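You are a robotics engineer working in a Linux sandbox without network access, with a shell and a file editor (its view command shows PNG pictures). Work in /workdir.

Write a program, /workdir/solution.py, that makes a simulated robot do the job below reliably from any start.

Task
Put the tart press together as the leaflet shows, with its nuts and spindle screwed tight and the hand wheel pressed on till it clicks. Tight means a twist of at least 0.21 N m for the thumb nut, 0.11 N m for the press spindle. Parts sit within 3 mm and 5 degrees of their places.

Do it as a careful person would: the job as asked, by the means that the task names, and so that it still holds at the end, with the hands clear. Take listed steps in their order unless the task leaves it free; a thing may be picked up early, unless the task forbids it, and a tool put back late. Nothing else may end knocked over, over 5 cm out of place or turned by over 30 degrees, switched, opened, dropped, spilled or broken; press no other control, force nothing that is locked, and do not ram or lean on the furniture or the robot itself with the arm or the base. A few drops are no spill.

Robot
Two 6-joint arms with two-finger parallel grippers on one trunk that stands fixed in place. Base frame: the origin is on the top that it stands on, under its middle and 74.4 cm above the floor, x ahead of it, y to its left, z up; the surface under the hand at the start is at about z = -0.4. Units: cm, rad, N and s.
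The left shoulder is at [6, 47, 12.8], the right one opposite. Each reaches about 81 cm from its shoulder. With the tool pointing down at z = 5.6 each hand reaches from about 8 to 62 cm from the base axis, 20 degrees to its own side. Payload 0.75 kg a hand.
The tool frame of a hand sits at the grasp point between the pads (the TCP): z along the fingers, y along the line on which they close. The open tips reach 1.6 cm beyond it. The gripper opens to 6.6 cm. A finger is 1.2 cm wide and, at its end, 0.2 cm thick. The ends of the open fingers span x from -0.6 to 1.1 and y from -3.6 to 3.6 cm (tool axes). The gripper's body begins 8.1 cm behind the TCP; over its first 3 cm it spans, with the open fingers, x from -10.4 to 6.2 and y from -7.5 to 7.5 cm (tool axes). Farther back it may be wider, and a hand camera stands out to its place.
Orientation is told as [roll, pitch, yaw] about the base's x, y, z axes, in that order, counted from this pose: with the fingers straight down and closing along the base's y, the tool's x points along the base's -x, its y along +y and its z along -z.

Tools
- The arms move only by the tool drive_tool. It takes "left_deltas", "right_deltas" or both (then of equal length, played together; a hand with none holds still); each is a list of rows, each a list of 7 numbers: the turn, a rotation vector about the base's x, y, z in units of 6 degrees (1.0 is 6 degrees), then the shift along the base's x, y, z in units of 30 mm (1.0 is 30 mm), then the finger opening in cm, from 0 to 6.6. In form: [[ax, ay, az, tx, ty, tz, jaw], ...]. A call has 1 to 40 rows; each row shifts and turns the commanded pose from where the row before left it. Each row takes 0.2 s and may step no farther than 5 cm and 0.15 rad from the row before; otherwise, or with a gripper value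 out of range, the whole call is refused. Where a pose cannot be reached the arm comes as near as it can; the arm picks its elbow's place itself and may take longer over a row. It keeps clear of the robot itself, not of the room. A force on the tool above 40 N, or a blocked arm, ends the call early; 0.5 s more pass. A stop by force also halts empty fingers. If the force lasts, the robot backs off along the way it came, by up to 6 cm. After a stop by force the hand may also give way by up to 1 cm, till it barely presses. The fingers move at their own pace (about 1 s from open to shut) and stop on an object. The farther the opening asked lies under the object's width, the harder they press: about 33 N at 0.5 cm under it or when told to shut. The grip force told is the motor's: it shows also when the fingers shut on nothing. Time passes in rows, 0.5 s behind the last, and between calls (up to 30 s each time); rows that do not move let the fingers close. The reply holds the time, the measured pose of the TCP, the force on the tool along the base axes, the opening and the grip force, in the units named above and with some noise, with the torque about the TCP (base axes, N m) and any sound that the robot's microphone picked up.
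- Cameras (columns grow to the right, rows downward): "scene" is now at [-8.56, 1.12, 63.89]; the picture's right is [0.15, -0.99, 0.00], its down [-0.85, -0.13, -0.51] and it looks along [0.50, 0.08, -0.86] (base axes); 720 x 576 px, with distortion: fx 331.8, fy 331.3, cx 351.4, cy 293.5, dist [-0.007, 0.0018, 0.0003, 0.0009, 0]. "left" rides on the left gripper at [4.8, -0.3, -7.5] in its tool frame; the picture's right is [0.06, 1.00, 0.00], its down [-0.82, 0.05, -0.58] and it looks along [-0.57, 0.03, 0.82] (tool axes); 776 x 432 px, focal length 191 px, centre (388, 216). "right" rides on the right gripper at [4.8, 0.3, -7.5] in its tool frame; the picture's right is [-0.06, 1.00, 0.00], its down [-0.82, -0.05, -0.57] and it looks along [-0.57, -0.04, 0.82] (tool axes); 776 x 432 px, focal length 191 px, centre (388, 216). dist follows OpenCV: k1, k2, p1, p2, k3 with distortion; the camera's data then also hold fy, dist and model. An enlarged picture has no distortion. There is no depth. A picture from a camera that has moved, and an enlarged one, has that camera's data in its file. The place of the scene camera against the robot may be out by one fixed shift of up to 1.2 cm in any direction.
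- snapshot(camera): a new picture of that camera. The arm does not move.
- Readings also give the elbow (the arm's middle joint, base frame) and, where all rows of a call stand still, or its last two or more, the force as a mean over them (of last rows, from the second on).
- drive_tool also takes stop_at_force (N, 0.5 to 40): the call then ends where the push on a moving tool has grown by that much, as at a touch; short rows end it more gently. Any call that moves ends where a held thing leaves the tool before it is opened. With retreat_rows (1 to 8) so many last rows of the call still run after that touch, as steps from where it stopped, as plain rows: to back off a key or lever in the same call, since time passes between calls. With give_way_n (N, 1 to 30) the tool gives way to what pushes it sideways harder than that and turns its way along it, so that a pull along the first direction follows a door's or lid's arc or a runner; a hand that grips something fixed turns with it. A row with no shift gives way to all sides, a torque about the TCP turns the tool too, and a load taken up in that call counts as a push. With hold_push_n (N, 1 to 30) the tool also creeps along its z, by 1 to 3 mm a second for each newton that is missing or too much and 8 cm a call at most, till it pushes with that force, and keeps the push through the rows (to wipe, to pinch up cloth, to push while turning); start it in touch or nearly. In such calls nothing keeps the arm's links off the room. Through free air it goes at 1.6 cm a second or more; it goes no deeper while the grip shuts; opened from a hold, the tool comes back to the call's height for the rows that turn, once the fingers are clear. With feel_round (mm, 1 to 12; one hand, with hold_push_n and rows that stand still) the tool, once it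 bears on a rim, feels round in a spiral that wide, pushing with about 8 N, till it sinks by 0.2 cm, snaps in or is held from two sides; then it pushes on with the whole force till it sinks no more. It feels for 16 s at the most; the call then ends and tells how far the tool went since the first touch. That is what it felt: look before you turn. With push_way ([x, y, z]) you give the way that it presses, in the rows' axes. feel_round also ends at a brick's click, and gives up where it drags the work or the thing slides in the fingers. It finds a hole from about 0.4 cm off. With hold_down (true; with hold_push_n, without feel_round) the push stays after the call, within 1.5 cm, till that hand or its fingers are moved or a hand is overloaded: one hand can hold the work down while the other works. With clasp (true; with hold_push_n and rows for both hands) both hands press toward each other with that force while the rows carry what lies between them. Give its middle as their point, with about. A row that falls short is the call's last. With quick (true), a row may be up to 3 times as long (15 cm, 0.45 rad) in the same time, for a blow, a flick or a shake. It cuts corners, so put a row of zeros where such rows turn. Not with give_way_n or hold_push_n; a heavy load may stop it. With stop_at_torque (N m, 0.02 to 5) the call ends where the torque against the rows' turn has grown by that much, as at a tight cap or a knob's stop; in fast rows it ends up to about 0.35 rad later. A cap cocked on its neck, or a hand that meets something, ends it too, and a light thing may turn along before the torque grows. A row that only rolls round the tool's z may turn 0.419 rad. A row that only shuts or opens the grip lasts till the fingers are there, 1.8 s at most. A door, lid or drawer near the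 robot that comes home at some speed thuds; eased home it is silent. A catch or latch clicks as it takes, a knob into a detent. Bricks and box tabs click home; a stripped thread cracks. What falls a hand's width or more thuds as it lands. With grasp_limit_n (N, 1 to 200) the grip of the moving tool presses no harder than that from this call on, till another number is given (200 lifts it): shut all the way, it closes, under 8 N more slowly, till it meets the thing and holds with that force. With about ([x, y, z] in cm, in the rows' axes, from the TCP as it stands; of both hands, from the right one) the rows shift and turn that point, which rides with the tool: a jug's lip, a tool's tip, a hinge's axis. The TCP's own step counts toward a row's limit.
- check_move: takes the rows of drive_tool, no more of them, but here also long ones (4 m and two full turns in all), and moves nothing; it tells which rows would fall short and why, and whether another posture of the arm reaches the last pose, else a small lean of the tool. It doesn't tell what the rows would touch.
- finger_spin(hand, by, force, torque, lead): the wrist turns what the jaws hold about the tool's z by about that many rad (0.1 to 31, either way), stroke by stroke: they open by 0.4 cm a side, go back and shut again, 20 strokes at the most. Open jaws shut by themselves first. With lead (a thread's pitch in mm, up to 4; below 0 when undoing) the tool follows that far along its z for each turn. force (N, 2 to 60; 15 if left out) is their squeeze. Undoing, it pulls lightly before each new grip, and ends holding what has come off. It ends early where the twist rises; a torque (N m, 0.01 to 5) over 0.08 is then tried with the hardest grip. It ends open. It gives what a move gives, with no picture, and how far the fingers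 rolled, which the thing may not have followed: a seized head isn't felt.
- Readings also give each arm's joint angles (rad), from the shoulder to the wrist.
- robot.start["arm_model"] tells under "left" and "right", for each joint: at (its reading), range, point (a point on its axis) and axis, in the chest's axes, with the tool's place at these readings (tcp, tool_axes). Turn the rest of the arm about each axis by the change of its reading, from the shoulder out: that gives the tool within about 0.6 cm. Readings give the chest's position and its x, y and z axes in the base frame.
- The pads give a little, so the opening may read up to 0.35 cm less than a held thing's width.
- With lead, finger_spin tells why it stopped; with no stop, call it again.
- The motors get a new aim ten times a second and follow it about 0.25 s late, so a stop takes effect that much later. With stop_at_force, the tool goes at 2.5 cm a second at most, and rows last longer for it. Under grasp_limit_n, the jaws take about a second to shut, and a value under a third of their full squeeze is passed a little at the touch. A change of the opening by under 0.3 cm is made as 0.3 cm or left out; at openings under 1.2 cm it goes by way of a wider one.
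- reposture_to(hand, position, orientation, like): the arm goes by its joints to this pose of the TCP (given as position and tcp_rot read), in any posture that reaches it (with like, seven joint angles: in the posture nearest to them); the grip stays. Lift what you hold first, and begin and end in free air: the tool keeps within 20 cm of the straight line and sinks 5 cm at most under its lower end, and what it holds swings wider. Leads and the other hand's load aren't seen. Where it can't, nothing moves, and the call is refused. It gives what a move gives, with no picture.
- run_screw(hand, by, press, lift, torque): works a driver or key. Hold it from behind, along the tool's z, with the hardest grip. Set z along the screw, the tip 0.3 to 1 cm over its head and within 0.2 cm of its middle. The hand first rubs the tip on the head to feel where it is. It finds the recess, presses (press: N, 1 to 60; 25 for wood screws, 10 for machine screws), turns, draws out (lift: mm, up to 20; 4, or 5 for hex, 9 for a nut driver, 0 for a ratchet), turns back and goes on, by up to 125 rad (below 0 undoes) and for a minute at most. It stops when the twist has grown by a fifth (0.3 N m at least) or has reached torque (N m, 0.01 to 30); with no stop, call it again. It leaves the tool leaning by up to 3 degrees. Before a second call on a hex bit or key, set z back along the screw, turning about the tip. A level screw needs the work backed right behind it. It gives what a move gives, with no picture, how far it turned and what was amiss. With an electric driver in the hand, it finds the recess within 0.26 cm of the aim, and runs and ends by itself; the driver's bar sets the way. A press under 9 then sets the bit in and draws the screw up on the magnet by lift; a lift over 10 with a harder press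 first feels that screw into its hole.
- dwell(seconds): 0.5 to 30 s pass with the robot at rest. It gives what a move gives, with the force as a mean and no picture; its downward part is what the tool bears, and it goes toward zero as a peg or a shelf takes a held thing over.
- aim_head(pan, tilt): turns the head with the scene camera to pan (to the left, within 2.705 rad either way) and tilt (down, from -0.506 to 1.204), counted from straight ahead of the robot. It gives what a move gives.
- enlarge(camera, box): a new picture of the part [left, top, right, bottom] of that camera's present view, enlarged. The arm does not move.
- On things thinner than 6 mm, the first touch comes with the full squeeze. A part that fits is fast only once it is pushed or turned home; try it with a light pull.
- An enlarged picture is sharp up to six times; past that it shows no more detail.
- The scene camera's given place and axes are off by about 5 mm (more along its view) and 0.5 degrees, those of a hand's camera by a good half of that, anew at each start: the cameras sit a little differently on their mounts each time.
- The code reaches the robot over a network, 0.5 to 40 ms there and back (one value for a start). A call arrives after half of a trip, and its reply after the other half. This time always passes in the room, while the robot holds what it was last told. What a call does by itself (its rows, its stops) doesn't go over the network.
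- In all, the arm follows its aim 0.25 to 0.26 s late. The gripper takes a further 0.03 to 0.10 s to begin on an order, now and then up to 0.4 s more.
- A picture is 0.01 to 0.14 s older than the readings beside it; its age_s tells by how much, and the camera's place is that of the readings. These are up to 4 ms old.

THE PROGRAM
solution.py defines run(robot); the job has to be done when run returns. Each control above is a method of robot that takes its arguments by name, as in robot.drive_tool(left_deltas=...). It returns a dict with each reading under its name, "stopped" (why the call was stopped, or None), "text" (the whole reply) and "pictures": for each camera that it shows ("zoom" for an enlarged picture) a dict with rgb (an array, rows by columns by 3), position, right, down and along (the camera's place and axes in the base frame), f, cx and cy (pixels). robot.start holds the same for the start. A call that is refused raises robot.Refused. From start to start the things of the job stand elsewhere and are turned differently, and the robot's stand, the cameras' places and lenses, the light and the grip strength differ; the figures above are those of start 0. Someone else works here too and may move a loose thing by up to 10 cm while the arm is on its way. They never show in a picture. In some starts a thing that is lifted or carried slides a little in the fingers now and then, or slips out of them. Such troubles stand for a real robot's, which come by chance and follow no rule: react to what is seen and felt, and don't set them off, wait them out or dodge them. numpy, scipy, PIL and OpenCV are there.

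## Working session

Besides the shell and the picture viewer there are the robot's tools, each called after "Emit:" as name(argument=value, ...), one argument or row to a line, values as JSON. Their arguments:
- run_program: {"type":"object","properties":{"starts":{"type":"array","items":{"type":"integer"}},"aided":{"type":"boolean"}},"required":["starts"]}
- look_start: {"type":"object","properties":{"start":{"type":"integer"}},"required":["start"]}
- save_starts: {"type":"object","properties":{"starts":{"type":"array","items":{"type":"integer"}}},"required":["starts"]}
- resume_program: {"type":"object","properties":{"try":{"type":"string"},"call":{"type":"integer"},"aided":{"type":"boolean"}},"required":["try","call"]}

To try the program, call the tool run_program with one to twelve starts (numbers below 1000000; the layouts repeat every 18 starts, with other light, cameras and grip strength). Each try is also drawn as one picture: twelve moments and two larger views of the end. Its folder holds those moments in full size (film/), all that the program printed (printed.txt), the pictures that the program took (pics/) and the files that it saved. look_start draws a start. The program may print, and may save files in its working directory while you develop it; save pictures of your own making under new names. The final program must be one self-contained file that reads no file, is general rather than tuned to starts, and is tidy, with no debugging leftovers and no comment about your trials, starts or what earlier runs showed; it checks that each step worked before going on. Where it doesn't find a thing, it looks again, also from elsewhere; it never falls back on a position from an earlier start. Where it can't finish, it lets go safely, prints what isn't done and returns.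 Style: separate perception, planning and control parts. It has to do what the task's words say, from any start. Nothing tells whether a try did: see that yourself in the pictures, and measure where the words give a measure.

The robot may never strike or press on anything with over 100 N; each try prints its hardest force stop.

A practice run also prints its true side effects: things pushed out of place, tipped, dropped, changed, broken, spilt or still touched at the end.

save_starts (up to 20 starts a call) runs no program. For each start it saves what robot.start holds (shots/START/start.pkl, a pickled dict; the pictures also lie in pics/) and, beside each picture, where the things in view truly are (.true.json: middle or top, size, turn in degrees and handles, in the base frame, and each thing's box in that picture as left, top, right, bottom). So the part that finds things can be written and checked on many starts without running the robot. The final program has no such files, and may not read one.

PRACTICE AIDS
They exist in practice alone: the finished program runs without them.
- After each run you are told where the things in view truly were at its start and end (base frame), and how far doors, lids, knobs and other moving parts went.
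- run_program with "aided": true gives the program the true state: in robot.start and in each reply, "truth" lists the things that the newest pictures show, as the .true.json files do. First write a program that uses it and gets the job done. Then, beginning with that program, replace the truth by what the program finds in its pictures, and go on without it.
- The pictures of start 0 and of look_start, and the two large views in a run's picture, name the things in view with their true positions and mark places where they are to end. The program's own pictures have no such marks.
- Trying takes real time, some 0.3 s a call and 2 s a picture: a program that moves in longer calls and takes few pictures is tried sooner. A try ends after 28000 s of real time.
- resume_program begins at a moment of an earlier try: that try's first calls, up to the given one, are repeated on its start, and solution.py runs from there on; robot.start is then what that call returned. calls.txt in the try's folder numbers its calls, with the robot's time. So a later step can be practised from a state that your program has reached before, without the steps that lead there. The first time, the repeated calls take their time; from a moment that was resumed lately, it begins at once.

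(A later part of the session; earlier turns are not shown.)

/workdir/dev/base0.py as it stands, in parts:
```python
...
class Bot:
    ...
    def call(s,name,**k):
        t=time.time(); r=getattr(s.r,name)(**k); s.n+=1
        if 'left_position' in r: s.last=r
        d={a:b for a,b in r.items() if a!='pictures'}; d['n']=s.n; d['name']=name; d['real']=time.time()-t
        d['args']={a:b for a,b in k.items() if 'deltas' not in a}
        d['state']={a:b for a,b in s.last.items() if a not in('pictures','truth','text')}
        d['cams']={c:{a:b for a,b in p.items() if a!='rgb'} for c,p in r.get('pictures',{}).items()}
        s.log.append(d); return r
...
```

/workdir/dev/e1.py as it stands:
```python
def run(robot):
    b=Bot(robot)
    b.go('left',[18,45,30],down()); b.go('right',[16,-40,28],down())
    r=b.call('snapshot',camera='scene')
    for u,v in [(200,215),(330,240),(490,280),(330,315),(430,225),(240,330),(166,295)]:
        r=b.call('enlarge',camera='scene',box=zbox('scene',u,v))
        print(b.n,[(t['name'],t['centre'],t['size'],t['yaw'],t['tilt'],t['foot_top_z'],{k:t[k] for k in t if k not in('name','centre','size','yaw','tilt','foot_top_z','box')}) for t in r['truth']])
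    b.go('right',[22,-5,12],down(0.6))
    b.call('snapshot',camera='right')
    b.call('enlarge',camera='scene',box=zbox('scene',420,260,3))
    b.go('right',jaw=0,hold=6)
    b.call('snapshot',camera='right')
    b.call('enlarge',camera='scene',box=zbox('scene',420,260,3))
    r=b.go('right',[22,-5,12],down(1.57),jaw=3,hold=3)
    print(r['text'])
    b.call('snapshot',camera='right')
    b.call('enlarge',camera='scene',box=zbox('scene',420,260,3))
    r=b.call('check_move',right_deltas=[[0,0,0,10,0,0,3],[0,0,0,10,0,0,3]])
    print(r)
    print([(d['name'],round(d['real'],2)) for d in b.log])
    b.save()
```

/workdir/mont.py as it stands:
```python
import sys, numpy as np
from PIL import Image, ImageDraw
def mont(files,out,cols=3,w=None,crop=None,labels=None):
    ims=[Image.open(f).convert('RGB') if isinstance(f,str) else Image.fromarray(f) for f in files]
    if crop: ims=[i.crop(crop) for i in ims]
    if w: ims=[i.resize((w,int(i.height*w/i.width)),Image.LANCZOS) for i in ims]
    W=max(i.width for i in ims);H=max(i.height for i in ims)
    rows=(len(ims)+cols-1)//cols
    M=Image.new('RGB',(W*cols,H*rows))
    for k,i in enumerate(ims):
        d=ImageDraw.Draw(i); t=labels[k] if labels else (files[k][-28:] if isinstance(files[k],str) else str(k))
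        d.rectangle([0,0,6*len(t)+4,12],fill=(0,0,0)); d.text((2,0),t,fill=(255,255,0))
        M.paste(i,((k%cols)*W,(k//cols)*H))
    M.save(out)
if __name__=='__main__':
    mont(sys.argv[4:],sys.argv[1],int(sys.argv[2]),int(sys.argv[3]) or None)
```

```bash
mkdir -p /workdir/src && cd /workdir
cat > src/a_head.py <<'EOF'
"""Puts the tart press together as its leaflet shows.

Lengths are in cm, angles in rad.  A pose is a 4 x 4 matrix.
"""
import itertools

import cv2
import numpy as np
from scipy.spatial.transform import Rotation

cv2.setNumThreads(1)

HANDS = ("left", "right")
UP = np.array([0.0, 0.0, 1.0])
FINGERS_DOWN = np.diag([-1.0, 1.0, -1.0])


# ======================================================================
# Geometry
# ======================================================================

def unit(v):
    return v / np.maximum(np.linalg.norm(v, axis=-1, keepdims=True), 1e-12)


def rotation(vector):
    return cv2.Rodrigues(np.array(vector, float))[0]


def rotation_vector(matrix):
    return Rotation.from_matrix(matrix).as_rotvec()


def turn_between(a, b):
    """The shortest rotation that takes direction a to direction b."""
    axis = np.cross(a, b)
    return rotation(unit(axis) * np.arctan2(np.linalg.norm(axis), np.dot(a, b)))


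def angle_between(a, b):
    return float(np.arctan2(np.linalg.norm(np.cross(a, b)), np.dot(a, b)))


def wrapped(angle, period=2 * np.pi):
    return (angle + period / 2) % period - period / 2


def pose(position=(0, 0, 0), axes=None):
    result = np.eye(4)
    result[:3, 3] = position
    if axes is not None:
        result[:3, :3] = axes
    return result


def upright(position, yaw=0.0):
    return pose(position, rotation(UP * yaw))


def yaw_of(frame):
    return float(np.arctan2(frame[1, 0], frame[0, 0]))


def inverse(frame):
    return pose(-frame[:3, :3].T @ frame[:3, 3], frame[:3, :3].T)


def carried(frame, points):
    return np.asarray(points, float) @ frame[:3, :3].T + frame[:3, 3]


def shifted(frame, shift):
    return pose(frame[:3, 3] + shift, frame[:3, :3])


def raised(frame, height):
    return shifted(frame, UP * height)


def nudged(frame, twist):
    """The frame, shifted by twist[:3] and turned by twist[3:] in its own axes."""
    return frame @ pose(twist[:3], rotation(twist[3:]))


def twist_between(a, b):
    """The twist that nudges frame a into frame b."""
    step = inverse(a) @ b
    return np.r_[step[:3, 3], rotation_vector(step[:3, :3])]


def turned_about(frame, point, turn):
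    return pose(point + turn @ (frame[:3, 3] - point), turn @ frame[:3, :3])


def flat_distance(a, b):
    return float(np.hypot(a[0] - b[0], a[1] - b[1]))


EOF
cat > src/b_shapes.py <<'EOF'
class Lathe:
    """A solid of revolution about the upright line through (x, 0).

    The profile lists (radius, height) with the material on its left.  An edge
    is a row of ten numbers: place, direction, outward direction and weight.
    """

    def __init__(self, profile, x=0.0, weight=1.0, creases=True):
        self.profile = np.array(profile, float)
        self.origin = np.array([x, 0.0, 0.0])
        self.weight = weight
        self.creases = creases
        along = unit(np.diff(self.profile, axis=0))
        self.normals = np.stack([along[:, 1], -along[:, 0]], 1)

    def edges(self, eye, spacing):
        eye = eye - self.origin
        rows = np.concatenate(list(self._rings(eye, spacing)) + list(self._flanks(eye, spacing)))
        rows[:, :3] += self.origin
        return rows

    def _rings(self, eye, spacing):
        last = len(self.normals) - 1
        for i, (radius, height) in enumerate(self.profile):
            if radius < 0.05:
                continue
            count = int(np.clip(2 * np.pi * round(radius, 1) / spacing, 12, 120))
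            angle = (np.arange(count) + 0.5 * i) * 2 * np.pi / count
            out = np.stack([np.cos(angle), np.sin(angle), 0 * angle], 1)
            points = out * radius + UP * height
            faces = [out * n[0] + UP * n[1] for n in self.normals[[max(i - 1, 0), min(i, last)]]]
            tangents = np.stack([-out[:, 1], out[:, 0], out[:, 2]], 1)
            yield edge_rows(points, tangents, faces, eye, self.weight, self.creases)

    def _flanks(self, eye, spacing):
        reach, bearing = max(np.hypot(eye[0], eye[1]), 1e-6), np.arctan2(eye[1], eye[0])
        for a, b, normal in zip(self.profile, self.profile[1:], self.normals):
            length = round(float(np.hypot(*(b - a))), 1)
            if normal[0] < 0.3 or length < 0.3:
                continue
            cosine = (a[0] - (eye[2] - a[1]) * normal[1] / normal[0]) / reach
            if abs(cosine) >= 1:
                continue
            count = max(2, int(length / spacing))
            section = a + (b - a) * ((np.arange(count) + 0.5) / count)[:, None]
            for side in (-1, 1):
                angle = bearing + side * np.arccos(cosine)
                plane = np.array([[np.cos(angle), np.sin(angle), 0], UP])
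                rest = np.r_[unit(b - a) @ plane, normal @ plane, self.weight]
                yield np.hstack([section @ plane, np.tile(rest, (count, 1))])

    def hides(self, points, eye):
        start = (points - self.origin)[:, None]
        ray = (eye - points)[:, None]
        a, b = self.profile[:-1], self.profile[1:]
        level = np.abs(b[:, 1] - a[:, 1]) < 1e-6
        with np.errstate(all="ignore"):
            t = (a[level, 1] - start[..., 2]) / ray[..., 2]
            radius = np.hypot(start[..., 0] + t * ray[..., 0], start[..., 1] + t * ray[..., 1])
            hit = ((t > 0) & (t < 1) & ((radius - a[level, 0]) * (radius - b[level, 0]) < 0)).any(1)
            a, b = a[~level], b[~level]
            slope = (b[:, 0] - a[:, 0]) / (b[:, 1] - a[:, 1])
            radius, growth = a[:, 0] + slope * (start[..., 2] - a[:, 1]), slope * ray[..., 2]
            square = ray[..., 0] ** 2 + ray[..., 1] ** 2 - growth ** 2
            linear = start[..., 0] * ray[..., 0] + start[..., 1] * ray[..., 1] - radius * growth
            root = np.sqrt(linear ** 2 - square * (start[..., 0] ** 2 + start[..., 1] ** 2 - radius ** 2))
            for t in ((-linear - root) / square, (-linear + root) / square):
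                height = start[..., 2] + t * ray[..., 2]
                hit |= ((t > 0) & (t < 1) & ((height - a[:, 1]) * (height - b[:, 1]) < 0)).any(1)
        return hit

    def skin(self, spacing):
        """Points all over the surface."""
        rings = []
        for a, b in zip(self.profile, self.profile[1:]):
            for radius, height in np.linspace(a, b, 2 + int(np.hypot(*(b - a)) / spacing)):
                angle = np.linspace(0, 2 * np.pi, 6 + int(2 * np.pi * radius / spacing), endpoint=False)
                rings.append(np.stack([radius * np.cos(angle), radius * np.sin(angle), height + 0 * angle], 1))
        return np.concatenate(rings) + self.origin


class Slab:
    """A flat bar along x with rounded corners, bevelled edges and holes (x, radius)."""

    def __init__(self, length, width, height, corner, bevel, holes=()):
        self.half = np.array([length / 2, width / 2])
        self.height, self.corner, self.bevel, self.holes = height, corner, bevel, holes

    def _outline(self, spacing):
        points, normals = [], []
        inner = self.half - self.corner
        centres = inner * np.array([[1, 1], [-1, 1], [-1, -1], [1, -1]])
        for i, centre in enumerate(centres):
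            count = max(1, int(round(self.corner, 1) * np.pi / 2 / spacing))
            angle = (i + (np.arange(count) + 0.5) / count) * np.pi / 2
            normals.append(np.stack([np.cos(angle), np.sin(angle)], 1))
            points.append(centre + self.corner * normals[-1])
            count = max(2, int(2 * round(self.half[i % 2], 0) / spacing))
            share = ((np.arange(count) + 0.5) / count)[:, None]
            normals.append(np.tile([np.cos((i + 1) * np.pi / 2), np.sin((i + 1) * np.pi / 2)], (count, 1)))
            points.append(centre + share * (centres[(i + 1) % 4] - centre) + self.corner * normals[-1])
        return [np.pad(np.concatenate(rows), ((0, 0), (0, 1))) for rows in (points, normals)]

    def edges(self, eye, spacing):
        points, out = self._outline(spacing)
        tangents = np.stack([-out[:, 1], out[:, 0], out[:, 2]], 1)
        faces = [0 * out - UP, unit(out - UP), out, unit(out + UP), 0 * out + UP]
        levels = ((self.bevel, 0), (0, self.bevel), (0, self.height - self.bevel), (self.bevel, self.height))
        return np.concatenate([edge_rows(points - inset * out + UP * height, tangents, faces[i:i + 2], eye, 1.0, True)
                               for i, (inset, height) in enumerate(levels)])

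    def _covers(self, places):
        beyond = np.maximum(np.abs(places[..., :2]) - (self.half - self.corner), 0)
        inside = np.hypot(beyond[..., 0], beyond[..., 1]) < self.corner - self.bevel
        for x, radius in self.holes:
            inside &= np.hypot(places[..., 0] - x, places[..., 1]) > radius
        return inside

    def hides(self, points, eye):
        ray = eye - points
        with np.errstate(all="ignore"):
            low, high = (np.r_[-self.half, 0] - points) / ray, (np.r_[self.half, self.height] - points) / ray
        enter = np.maximum(np.minimum(low, high).max(1), 0)
        leave = np.minimum(np.maximum(low, high).min(1), 1)
        hit = enter < leave
        t = enter[hit, None] + (leave - enter)[hit, None] * np.linspace(0.01, 0.99, 5)
        hit[hit] = self._covers(points[hit, None] + t[..., None] * ray[hit, None]).any(1)
        return hit

    def skin(self, spacing):
        xs, ys = (np.linspace(-half, half, 2 + int(2 * half / spacing)) for half in self.half)
        top = np.array([(x, y, self.height) for x in xs for y in ys])
        outline = self._outline(spacing)[0]
        return np.concatenate([top[self._covers(top)], outline, outline + UP * self.height])


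CREASE_WEIGHT = 0.3


def edge_rows(points, tangents, faces, eye, weight, creases):
    """Rows for an edge between two faces.  Outlines weigh more than creases."""
    shown = sum(((eye - points) * face).sum(1) > 0 for face in faces)
    weights = weight * np.array([0.0, 1.0, CREASE_WEIGHT * creases])[shown]
    return np.column_stack([points, tangents, unit(faces[0] + faces[1]), weights])[weights > 0]


class Shape:
    """A rigid thing made of lathes and slabs, standing on z = 0."""

    def __init__(self, *solids):
        self.solids = solids
        skin = np.concatenate([solid.skin(0.7) for solid in solids])
        self.skin = skin[np.unique(np.round(skin / 0.35), axis=0, return_index=True)[1]]
        self.height = float(skin[:, 2].max())
        self.radius = float(np.hypot(skin[:, 0], skin[:, 1]).max())
        self.middle = UP * self.height / 2
        self.bound = float(np.linalg.norm(skin - self.middle, axis=1).max())
        self.round = not any(isinstance(solid, Slab) for solid in solids)

    def edges(self, eye, spacing):
        return np.concatenate([solid.edges(eye, spacing) for solid in self.solids])

    def hides(self, points, eye):
        ray = eye - points
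        t = np.clip(((self.middle - points) * ray).sum(1) / (ray * ray).sum(1), 0, 1)
        near = np.flatnonzero(np.linalg.norm(points + t[:, None] * ray - self.middle, axis=1) < self.bound)
        hidden = np.zeros(len(points), bool)
        for solid in self.solids:
            if len(near):
                hit = solid.hides(points[near], eye)
                hidden[near[hit]] = True
                near = near[~hit]
        return hidden


def bore(x, radius, low, high, chamfer):
    """The wall of a hole with chamfered mouths."""
    return Lathe([(radius + chamfer, high), (radius, high - chamfer), (radius, low + chamfer),
                  (radius + chamfer, low)], x)


EOF
cat > dev/geo.py <<'EOF'
G=dict(px=9.4,sx=3.6,bh=1.6,bc=0.4,bb=0.1,sr=2.7,sh=2.1,shr=1.0,shz=1.1,pr=0.8,pz=13.6,tr=0.4,
 peg_r=.95,peg_h=1.75,peg_c=.12,
 die_r=2.8,die_h=2.6,die_ri=2.55,die_rf=1.7,die_zf=1.0,die_rh=1.0,
 tin_r=2.7,tin_rb=1.65,tin_h=2.1,
 spr_r=1.4,spr_ri=.92,
 bush_r=1.45,bush_h=2.2,bush_rl=1.2,bush_z=1.1,bush_ri=.87,
 pun_r=2.6,pun_z1=4.5,pun_z0=3.5,pun_rp=.55,pun_h=5.5,pun_rm=2.1,pun_zm=1.8,pun_rb=1.4,
 pl_c=.6,pl_r1=1.25,pl_r2=2.15,pl_h=1.2,pl_w=5.6,pl_l=23.2,
 bar_c=.5,bar_r=.62,bar_h=1.2,bar_w=2.8,bar_l=11.,
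 br_c=.6,br_h=1.6,br_r=.47,br_rb=1.5,br_ri=.6,br_w=3.6,br_l=23.2,br_t=2.4)
def shapes(g):
    g=type('G',(),g); S={}
    S['base']=Shape(Slab(25,11,g.bh,g.bc,g.bb,[(s*g.sx,g.shr+.05) for s in(-1,1)]),
        *[Lathe([(g.sr,g.bh),(g.sr,g.sh),(g.shr+.08,g.sh),(g.shr,g.sh-.08),(g.shr,g.shz),(0,g.shz)],s*g.sx) for s in(-1,1)],
        *[Lathe([(g.pr,g.bh),(g.pr,g.pz-.12),(g.pr-.12,g.pz),(g.tr,g.pz),(g.tr,16.6),(g.tr-.1,16.7),(0,16.7)],s*g.px) for s in(-1,1)])
    S['peg']=Shape(Lathe([(0,0),(g.peg_r-g.peg_c,0),(g.peg_r,g.peg_c),(g.peg_r,g.peg_h-g.peg_c),(g.peg_r-g.peg_c,g.peg_h),(0,g.peg_h)]))
    S['die']=Shape(Lathe([(g.die_rh,0),(g.die_r-.08,0),(g.die_r,.08),(g.die_r,g.die_h-.05),(g.die_r-.05,g.die_h),(g.die_ri,g.die_h),(g.die_rf,g.die_zf),(g.die_rh+.1,g.die_zf),(g.die_rh,g.die_zf-.1),(g.die_rh,0)]))
    S['tin']=Shape(Lathe([(0,0),(g.tin_rb,0),(g.tin_r,g.tin_h),(g.tin_rb-.05,.08),(0,.08)],weight=.3))
    S['spring']=Shape(Lathe([(g.spr_ri,0),(g.spr_r-.15,0),(g.spr_r,.15),(g.spr_r,6.75),(g.spr_r-.15,6.9),(g.spr_ri+.15,6.9),(g.spr_ri,6.75),(g.spr_ri,0)],weight=.3,creases=False))
    S['bush']=Shape(Lathe([(g.bush_ri,0),(g.bush_rl-.1,0),(g.bush_rl,.1),(g.bush_rl,g.bush_z),(g.bush_r,g.bush_z),(g.bush_r,g.bush_h),(g.bush_ri+.08,g.bush_h),(g.bush_ri,g.bush_h-.08),(g.bush_ri,0)]))
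    S['punch']=Shape(Lathe([(0,0),(g.pun_rb,0),(g.pun_rm,g.pun_zm),(g.pun_rm,g.pun_z0),(g.pun_r,g.pun_z0),(g.pun_r,g.pun_z1),(g.pun_rp,g.pun_z1),(g.pun_rp,g.pun_h-.1),(g.pun_rp-.1,g.pun_h),(0,g.pun_h)]))
    def holed(l,w,h,c,holes): return [Slab(l,w,h,c,.02,[(x,r+.1) for x,r in holes])]+[bore(x,r,0,h,.08) for x,r in holes]
    S['plate']=Shape(*holed(g.pl_l,g.pl_w,g.pl_h,g.pl_c,[(s*g.px,g.pl_r1) for s in(-1,1)]+[(s*g.sx,g.pl_r2) for s in(-1,1)]))
    S['bar']=Shape(*holed(g.bar_l,g.bar_w,g.bar_h,g.bar_c,[(s*g.sx,g.bar_r) for s in(-1,1)]))
    S['bridge']=Shape(*holed(g.br_l,g.br_w,g.br_h,g.br_c,[(s*g.px,g.br_r) for s in(-1,1)]),Lathe([(g.br_rb,g.br_h),(g.br_rb,g.br_t-.06),(g.br_rb-.06,g.br_t),(g.br_ri+.1,g.br_t),(g.br_ri,g.br_t-.1),(g.br_ri,g.br_h)]))
    return S
EOF
cat > dev/cal0.py <<'EOF'
import json,glob,pickle,sys
from PIL import Image
for f in ('src/a_head.py','src/b_shapes.py','dev/geo.py'): exec(open('/workdir/'+f).read())
class Cam:
    def __init__(s,path):
        j=json.load(open(path[:-4]+'.json')); s.path=path
        s.rgb=np.array(Image.open(path).convert('RGB'))
        U,_,V=np.linalg.svd(np.array([j['right'],j['down'],j['along']]).T)
        s.T0=pose(j['position'],U@V); s.T=s.T0.copy(); s.f=j['f']; s.c=np.array([j['cx'],j['cy']],float)
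    def proj(s,P,T=None):
        q=carried(inverse(s.T if T is None else T),P); return s.c+s.f*q[...,:2]/q[...,2:],q[...,2]
def vis_edges(cam,bodies,S,px=5,only=None):
    out=[]
    for k,(kind,T) in enumerate(bodies):
        if only is not None and k not in only: continue
        sh=S[kind]; u,z=cam.proj(carried(T,sh.middle)); H,W=cam.rgb.shape[:2]
        m=sh.bound*cam.f/max(z,1)*1.5
        if z<0 or u[0]<-m or u[1]<-m or u[0]>W+m or u[1]>H+m: continue
        sp=round(px*z/cam.f,2)+.01; eye=carried(inverse(T),cam.T[:3,3])
        E=sh.edges(eye,sp); P=carried(T,E[:,:3]); Q=carried(T,E[:,:3]+.02*E[:,6:9])
        u,z=cam.proj(P); ok=(z>1)&(u[:,0]>3)&(u[:,1]>3)&(u[:,0]<W-4)&(u[:,1]<H-4)
        for kind2,T2 in bodies:
            i=np.flatnonzero(ok); Ti=inverse(T2); ok[i[S[kind2].hides(carried(Ti,Q[i]),carried(Ti,cam.T[:3,3]))]]=False
        u2,_=cam.proj(carried(T,E[:,:3]+.01*E[:,3:6])); t=unit(u2-u); n=np.stack([-t[:,1],t[:,0]],1)
        if ok.sum()>3: out.append(dict(k=k,sp=sp,eye=eye,ok=ok,E=E[ok],u=u[ok],n=n[ok]))
    return out
def search(img,u,n,L,sig):
    s=np.arange(-L-1,L+1.01,0.5); t=np.stack([n[:,1],-n[:,0]],1); prof=0
    for o in(-1.5,0,1.5):
        m=(u[:,None]+o*t[:,None]+s[None,:,None]*n[:,None]).astype(np.float32)
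        prof=prof+cv2.remap(img,m[...,0],m[...,1],cv2.INTER_CUBIC,borderMode=cv2.BORDER_REPLICATE)/3
    g=np.linalg.norm(prof[:,2:]-prof[:,:-2],axis=2); s=s[1:-1]
    pk=(g[:,1:-1]>=g[:,:-2])&(g[:,1:-1]>g[:,2:])
    sc=pk*np.sqrt(g[:,1:-1])*np.exp(-.5*(s[1:-1]/sig)**2); j=sc.argmax(1)+1; i=np.arange(len(u))
    a,b,c=g[i,j-1],g[i,j],g[i,j+1]
    d=s[j]+.5*np.clip(.5*(a-c)/np.minimum(a-2*b+c,-1e-6),-.5,.5)
    return d,np.clip((b-3)/8,0,1)*(sc.max(1)>0)
def draw(cam,ed,sc=2,crop=None):
    im=cv2.resize(cam.rgb,None,fx=sc,fy=sc,interpolation=cv2.INTER_CUBIC)
    for e in ed:
        for u,w in zip(e['u'],e['E'][:,9]): cv2.circle(im,tuple(np.round(((u+.5)*sc-.5)*8).astype(int)),8,(255,0,255) if w>.5 else (255,80,0),-1,cv2.LINE_AA,3)
    return im
def truth_bodies(tr):
    z=np.mean([t['centre'][2]-t['size'][2]/2 for t in tr]+[t['foot_top_z'][0] for t in tr[:4]])
    return [(t['name'].split()[-1],upright([*t['centre'][:2],z],np.radians(t['yaw']))) for t in tr]
EOF
cat > dev/cal1.py <<'EOF'
exec(open('/workdir/dev/cal0.py').read())
S=shapes(G); res={}
for st in (0,1,2):
    d=f'/workdir/runs/004_start{st}/'; log=pickle.load(open(d+'log.pkl','rb')); B=truth_bodies(log[0]['truth'])
    cams=[Cam(p) for p in sorted(glob.glob(d+'pics/*zoom.png'))]
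    ims=[cv2.GaussianBlur(c.rgb.astype(np.float32),(0,0),.8) for c in cams]
    # coarse: shift search per picture
    obs=[]
    for k,c in enumerate(cams):
        e=vis_edges(c,B,S,only=[k])
        if not e: continue
        e=e[0]; im=cv2.GaussianBlur(ims[k],(0,0),2); gx=cv2.Sobel(im,-1,1,0);gy=cv2.Sobel(im,-1,0,1)
        sh=np.array([(a,b) for a in range(-60,61,2) for b in range(-60,61,2)]); sel=np.flatnonzero(e['E'][:,9]>=e['E'][:,9].max())[::2]
        U=np.round(e['u'][sel][None]+sh[:,None]).astype(int); U[...,0]=U[...,0].clip(0,719);U[...,1]=U[...,1].clip(0,570)
        g=np.linalg.norm(gx[U[...,1],U[...,0]]*e['n'][sel,0,None]+gy[U[...,1],U[...,0]]*e['n'][sel,1,None],axis=2)
        b=sh[np.sqrt(g).mean(1).argmax()]; P=carried(B[k][1],S[B[k][0]].middle*.5); obs.append((c,P,c.proj(P)[0]+b))
    from scipy.optimize import least_squares
    r=least_squares(lambda x:np.concatenate([c.proj(P,nudged(c.T0,x))[0]-u for c,P,u in obs]),np.zeros(6),loss='soft_l1',f_scale=2)
    print(st,r.x[:3].round(2),np.degrees(r.x[3:]).round(2),np.abs(r.fun).round(0))
    res[st]=r.x
pickle.dump(res,open('/workdir/dev/scene0.pkl','wb'))
from mont import mont
for c in cams: c.T=nudged(c.T0,r.x)
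tiles=[]
for k in (0,13,15):
    c=cams[k]; tiles.append(draw(c,vis_edges(c,B,S),1))
mont(tiles,'/workdir/pics/m.png',3)
EOF
PYTHONPATH=. python3 dev/cal1.py
```

```text
Traceback (most recent call last):
  File "/workdir/dev/cal1.py", line 1, in <module>
    exec(open('/workdir/dev/cal0.py').read())
    ~~~~^^^^^^^^^^^^^^^^^^^^^^^^^^^^^^^^^^^^^
  File "<string>", line 3, in <module>
  File "<string>", line 7, in <module>
ModuleNotFoundError: No module named 'cv2'
```

View /workdir/pics/m.png

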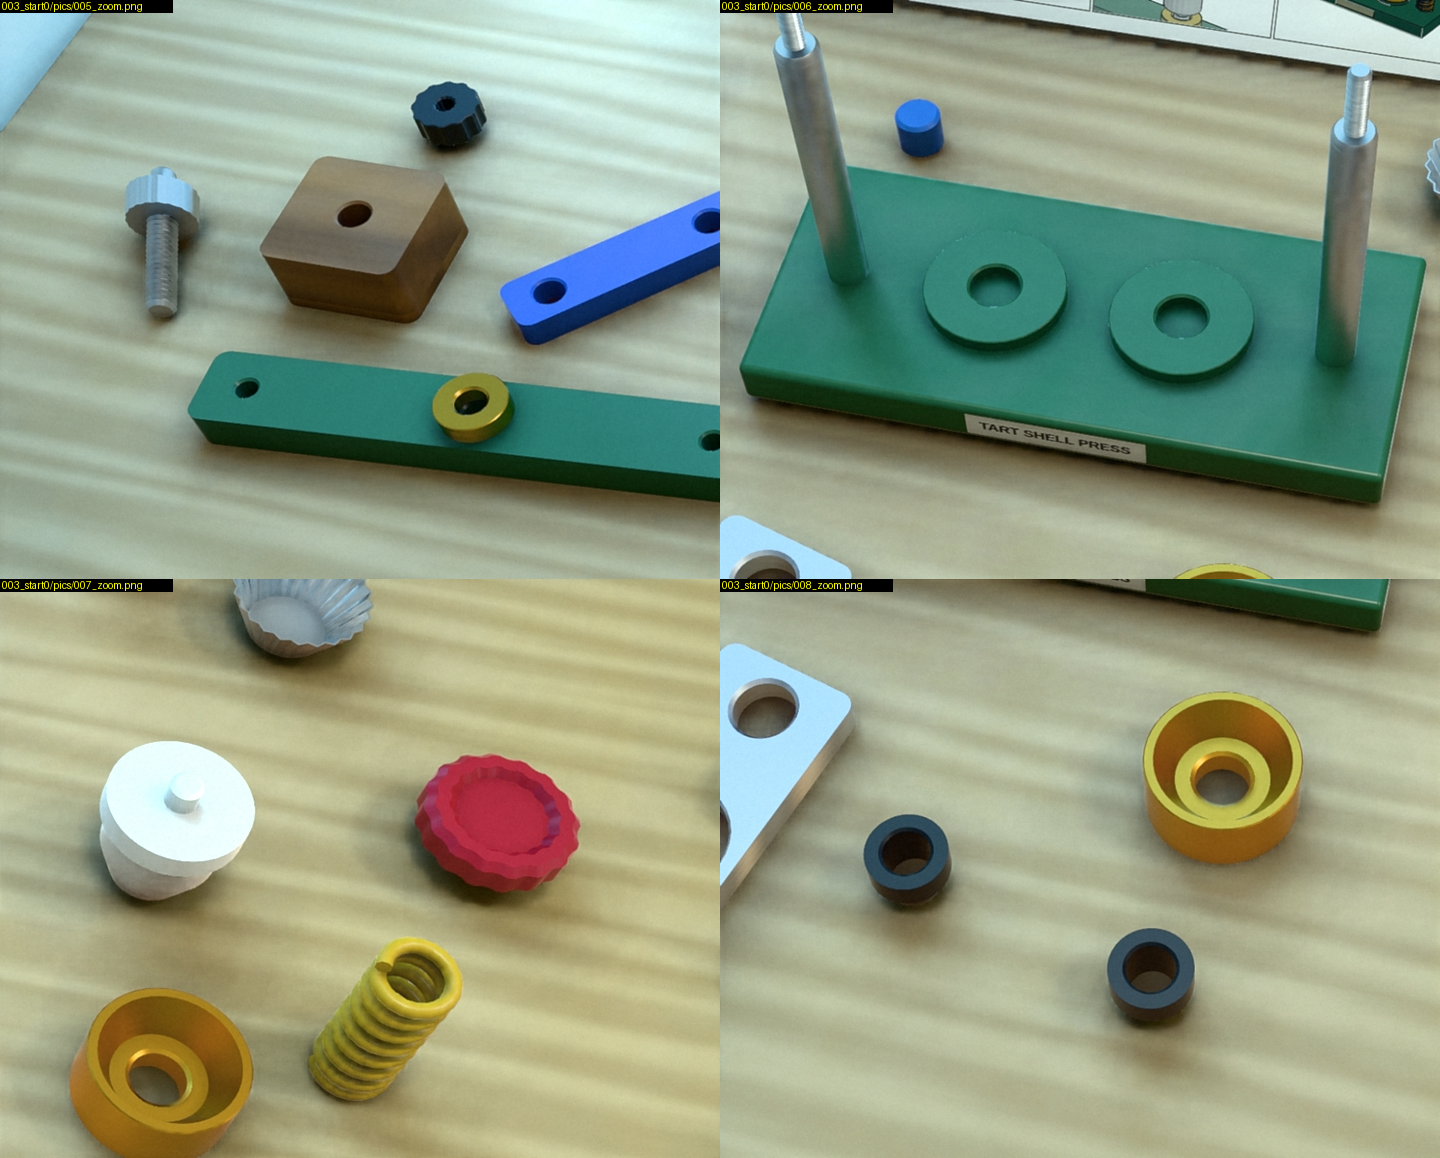

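```bash
cd /workdir && sed -i 's/^import json,glob,pickle,sys/import json,glob,pickle,sys\nsys.path.insert(0,"\/workdir")/' dev/cal0.py && rm pics/m.png && python3 dev/cal1.py
```

```text
0 [-0.47  1.08  1.25] [ 0.03  0.17 -0.23] [12.  1.  1.  0.  0.  1.  0.  1.  0.  1.  0.  0.  1.  1.  1.  0.  1.  2.
  1.  1.  1.  5.  2.  0.  1.  0.  9.  3.  1.  2.  4.  1.]
1 [-0.2   0.23  1.29] [-0.6  -0.45 -0.45] [15. 19.  1.  1.  1.  5.  0.  1.  1.  1.  1.  0.  3.  2.  2.  2.  4.  1.
  0.  2.  1.  1.  1.  0.  0.  0.  3.  9.  1.  2.  1.  1.]
2 [-0.59  0.88  0.94] [0.76 0.16 0.15] [0. 7. 1. 0. 1. 0. 1. 0. 0. 2. 0. 1. 1. 3. 1. 1. 1. 1. 1. 1. 1. 1. 0. 2.
 1. 1. 3. 8. 1. 1. 1. 1.]
```

View /workdir/pics/m.png

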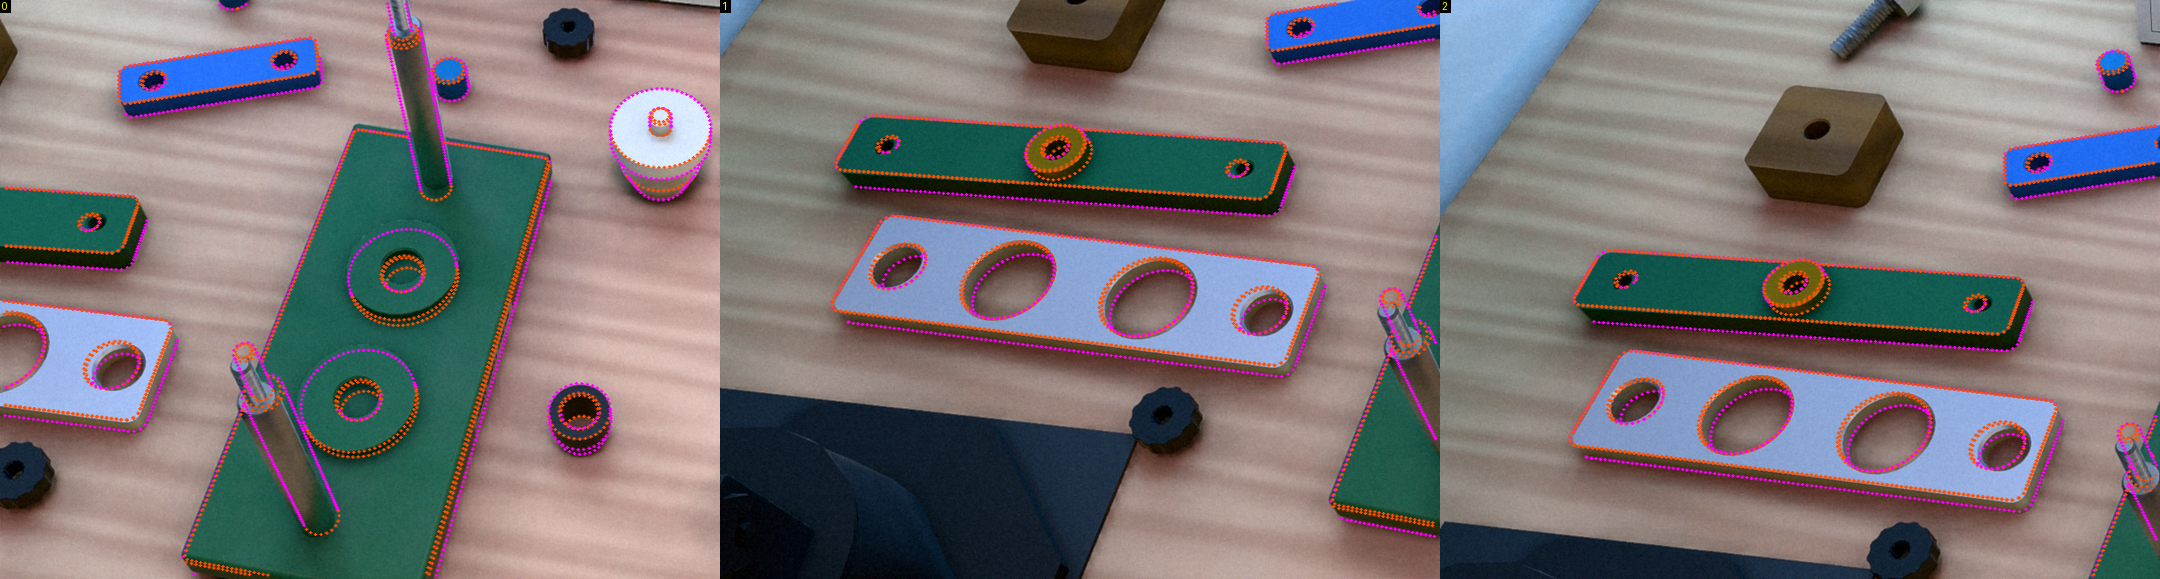

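```bash
cd /workdir && cat > dev/cal2.py <<'EOF'
exec(open('/workdir/dev/cal0.py').read())
G.update(bh=1.9,sh=2.4,px=9.3,shz=1.4,br_h=1.7)
g={k:v+1e-3 for k,v in G.items()}; keys=list(g)
res=pickle.load(open('/workdir/dev/scene0.pkl','rb')); D=[]
for st in (0,1,2):
    d=f'/workdir/runs/004_start{st}/'; log=pickle.load(open(d+'log.pkl','rb')); B=truth_bodies(log[0]['truth'])
    cams=[Cam(p) for p in sorted(glob.glob(d+'pics/*zoom.png'))]
    D.append(dict(B0=list(B),B=B,cams=cams,x=res[st].copy(),df=0.,f0=[c.f for c in cams]))
nk=len(keys); per=7+16*3
for it,(L,sig,cs) in enumerate([(12,6,4),(8,4,2),(6,3,1.5),(4,2,1),(4,1.5,.7),(3,1.5,.6),(3,1.5,.5),(3,1.5,.5)]):
    S=shapes(g); SP=[shapes({**g,k:g[k]+1e-6}) for k in keys]
    dep={n:[j for j in range(nk) if (lambda a,b:a.shape!=b.shape or np.abs(a-b).max()>0)(SP[j][n].edges(np.array([30,20,30.]),.5),S[n].edges(np.array([30,20,30.]),.5))] for n in S}
    N=nk+3*per; H=np.zeros((N,N)); b=np.zeros(N); allr=[]
    for si,d in enumerate(D):
        o=nk+si*per
        for k,c in enumerate(d['cams']):
            c.T=nudged(c.T0,d['x']); c.f=d['f0'][k]*(1+d['df']); e=vis_edges(c,d['B'],S,px=4,only=[k])
            if not e: continue
            e=e[0]; kind,T=d['B'][k]; img=cv2.GaussianBlur(c.rgb.astype(np.float32),(0,0),.6)
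            r,w=search(img,e['u'],e['n'],L,sig); w=w*e['E'][:,9]/(1+(r/cs)**2)**2; J=np.zeros((len(r),N)); allr.append(r)
            dn=lambda u:((u-e['u'])*e['n']).sum(1)/1e-6
            for j in dep[kind]:
                E=SP[j][kind].edges(e['eye'],e['sp'])
                if len(E)==len(e['ok']): J[:,j]=dn(c.proj(carried(T,E[e['ok'],:3]))[0]).clip(-200,200)
            P=carried(T,e['E'][:,:3])
            for j in range(6): J[:,o+j]=dn(c.proj(P,nudged(c.T0,d['x']+1e-6*np.eye(6)[j]))[0])
            J[:,o+6]=((e['u']-c.c)*e['n']).sum(1)
            for j,a in enumerate((0,1,5)): J[:,o+7+3*k+j]=dn(c.proj(carried(nudged(T,1e-6*np.eye(6)[a]),e['E'][:,:3]))[0])
            w=w*.3; H+=J.T@(J*w[:,None]); b+=J.T@(w*r)
        for k in range(16):
            tw=twist_between(d['B'][k][1],d['B0'][k][1])[[0,1,5]]; W=1/np.array([.03,.03,.005])**2; i=o+7+3*k+np.arange(3); H[i,i]+=W; b[i]+=W*tw
        H[o+6,o+6]+=1/.0002**2; b[o+6]-=d['df']/.0002**2
    H[np.arange(nk),np.arange(nk)]+=1/.1**2
    x=np.linalg.solve(H,b); sd=np.sqrt(np.diag(np.linalg.inv(H)))
    for j,k in enumerate(keys): g[k]+=x[j]
    for si,d in enumerate(D):
        o=nk+si*per; d['x']+=x[o:o+6]; d['df']+=x[o+6]
        for k in range(16): a=x[o+7+3*k:o+10+3*k]; d['B'][k]=(d['B'][k][0],nudged(d['B'][k][1],[a[0],a[1],0,0,0,a[2]]))
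    print(it,np.median(np.abs(np.concatenate(allr))).round(2))
print(' '.join(f'{k}={g[k]:.3f}({sd[j]*1000:.0f})' for j,k in enumerate(keys)))
for d in D: print(d['x'][:3].round(2),np.degrees(d['x'][3:]).round(2),d['df'],np.array([np.abs(twist_between(a[1],b[1])[:2]).max() for a,b in zip(d['B'],d['B0'])]).round(2))
pickle.dump((g,[(d['x'],d['B']) for d in D]),open('/workdir/dev/scene1.pkl','wb'))
from mont import mont
S=shapes(g);tiles=[]
for si,k in ((0,1),(0,2),(0,3),(2,4),(0,5),(1,12),(0,6),(1,9)):
    d=D[si];c=d['cams'][k]; e=vis_edges(c,d['B'],S,only=[k],px=7); im=draw(c,e,2); u=(2*(e[0]['u'].min(0)+e[0]['u'].max(0))/2).astype(int); tiles.append(im[u[1]-210:u[1]+210,u[0]-210:u[0]+210])
mont(tiles,'/workdir/pics/m.png',4)
EOF
time python3 dev/cal2.py
```

```text
0 1.44
1 0.51
2 0.37
3 0.31
4 0.28
5 0.26
6 0.26
7 0.25
px=9.470(13) sx=3.700(6) bh=1.947(16) bc=0.391(66) bb=0.019(7) sr=2.763(8) sh=2.715(20) shr=1.021(12) shz=1.599(69) pr=0.786(13) pz=13.658(38) tr=0.327(13) peg_r=0.936(7) peg_h=1.746(24) peg_c=0.135(15) die_r=2.803(3) die_h=2.625(16) die_ri=2.441(6) die_rf=1.700(7) die_zf=1.219(20) die_rh=1.045(8) tin_r=2.655(10) tin_rb=1.595(16) tin_h=2.075(26) spr_r=1.404(8) spr_ri=0.924(30) bush_r=1.443(4) bush_h=2.213(28) bush_rl=1.300(14) bush_z=1.123(37) bush_ri=0.849(6) pun_r=2.606(4) pun_z1=4.534(20) pun_z0=3.536(21) pun_rp=0.596(8) pun_h=5.476(29) pun_rm=2.152(12) pun_zm=1.716(39) pun_rb=1.391(14) pl_c=0.658(44) pl_r1=1.247(18) pl_r2=2.215(7) pl_h=1.195(16) pl_w=5.647(9) pl_l=23.239(19) bar_c=0.648(40) bar_r=0.678(10) bar_h=1.208(13) bar_w=2.827(12) bar_l=11.015(20) br_c=0.660(49) br_h=1.590(15) br_r=0.422(39) br_rb=1.498(13) br_ri=0.644(20) br_w=3.629(12) br_l=23.211(21) br_t=2.409(21)
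[-0.38  0.96  1.24] [-0.03  0.09 -0.15] 1.007117394797481e-06 [0.04 0.02 0.03 0.   0.01 0.03 0.01 0.03 0.06 0.   0.01 0.03 0.01 0.01
 0.02 0.01]
[-0.13  0.54  1.29] [-0.34 -0.52 -0.41] -2.6333273313256393e-06 [0.03 0.01 0.02 0.   0.   0.03 0.01 0.02 0.02 0.   0.   0.04 0.02 0.02
 0.02 0.02]
[-0.54  0.39  0.88] [0.39 0.12 0.2 ] 6.883238965843104e-06 [0.01 0.02 0.02 0.   0.01 0.03 0.02 0.01 0.05 0.   0.   0.02 0.03 0.02
 0.03 0.01]
real	0m21.688s
user	0m28.038s
sys	0m0.302s
```

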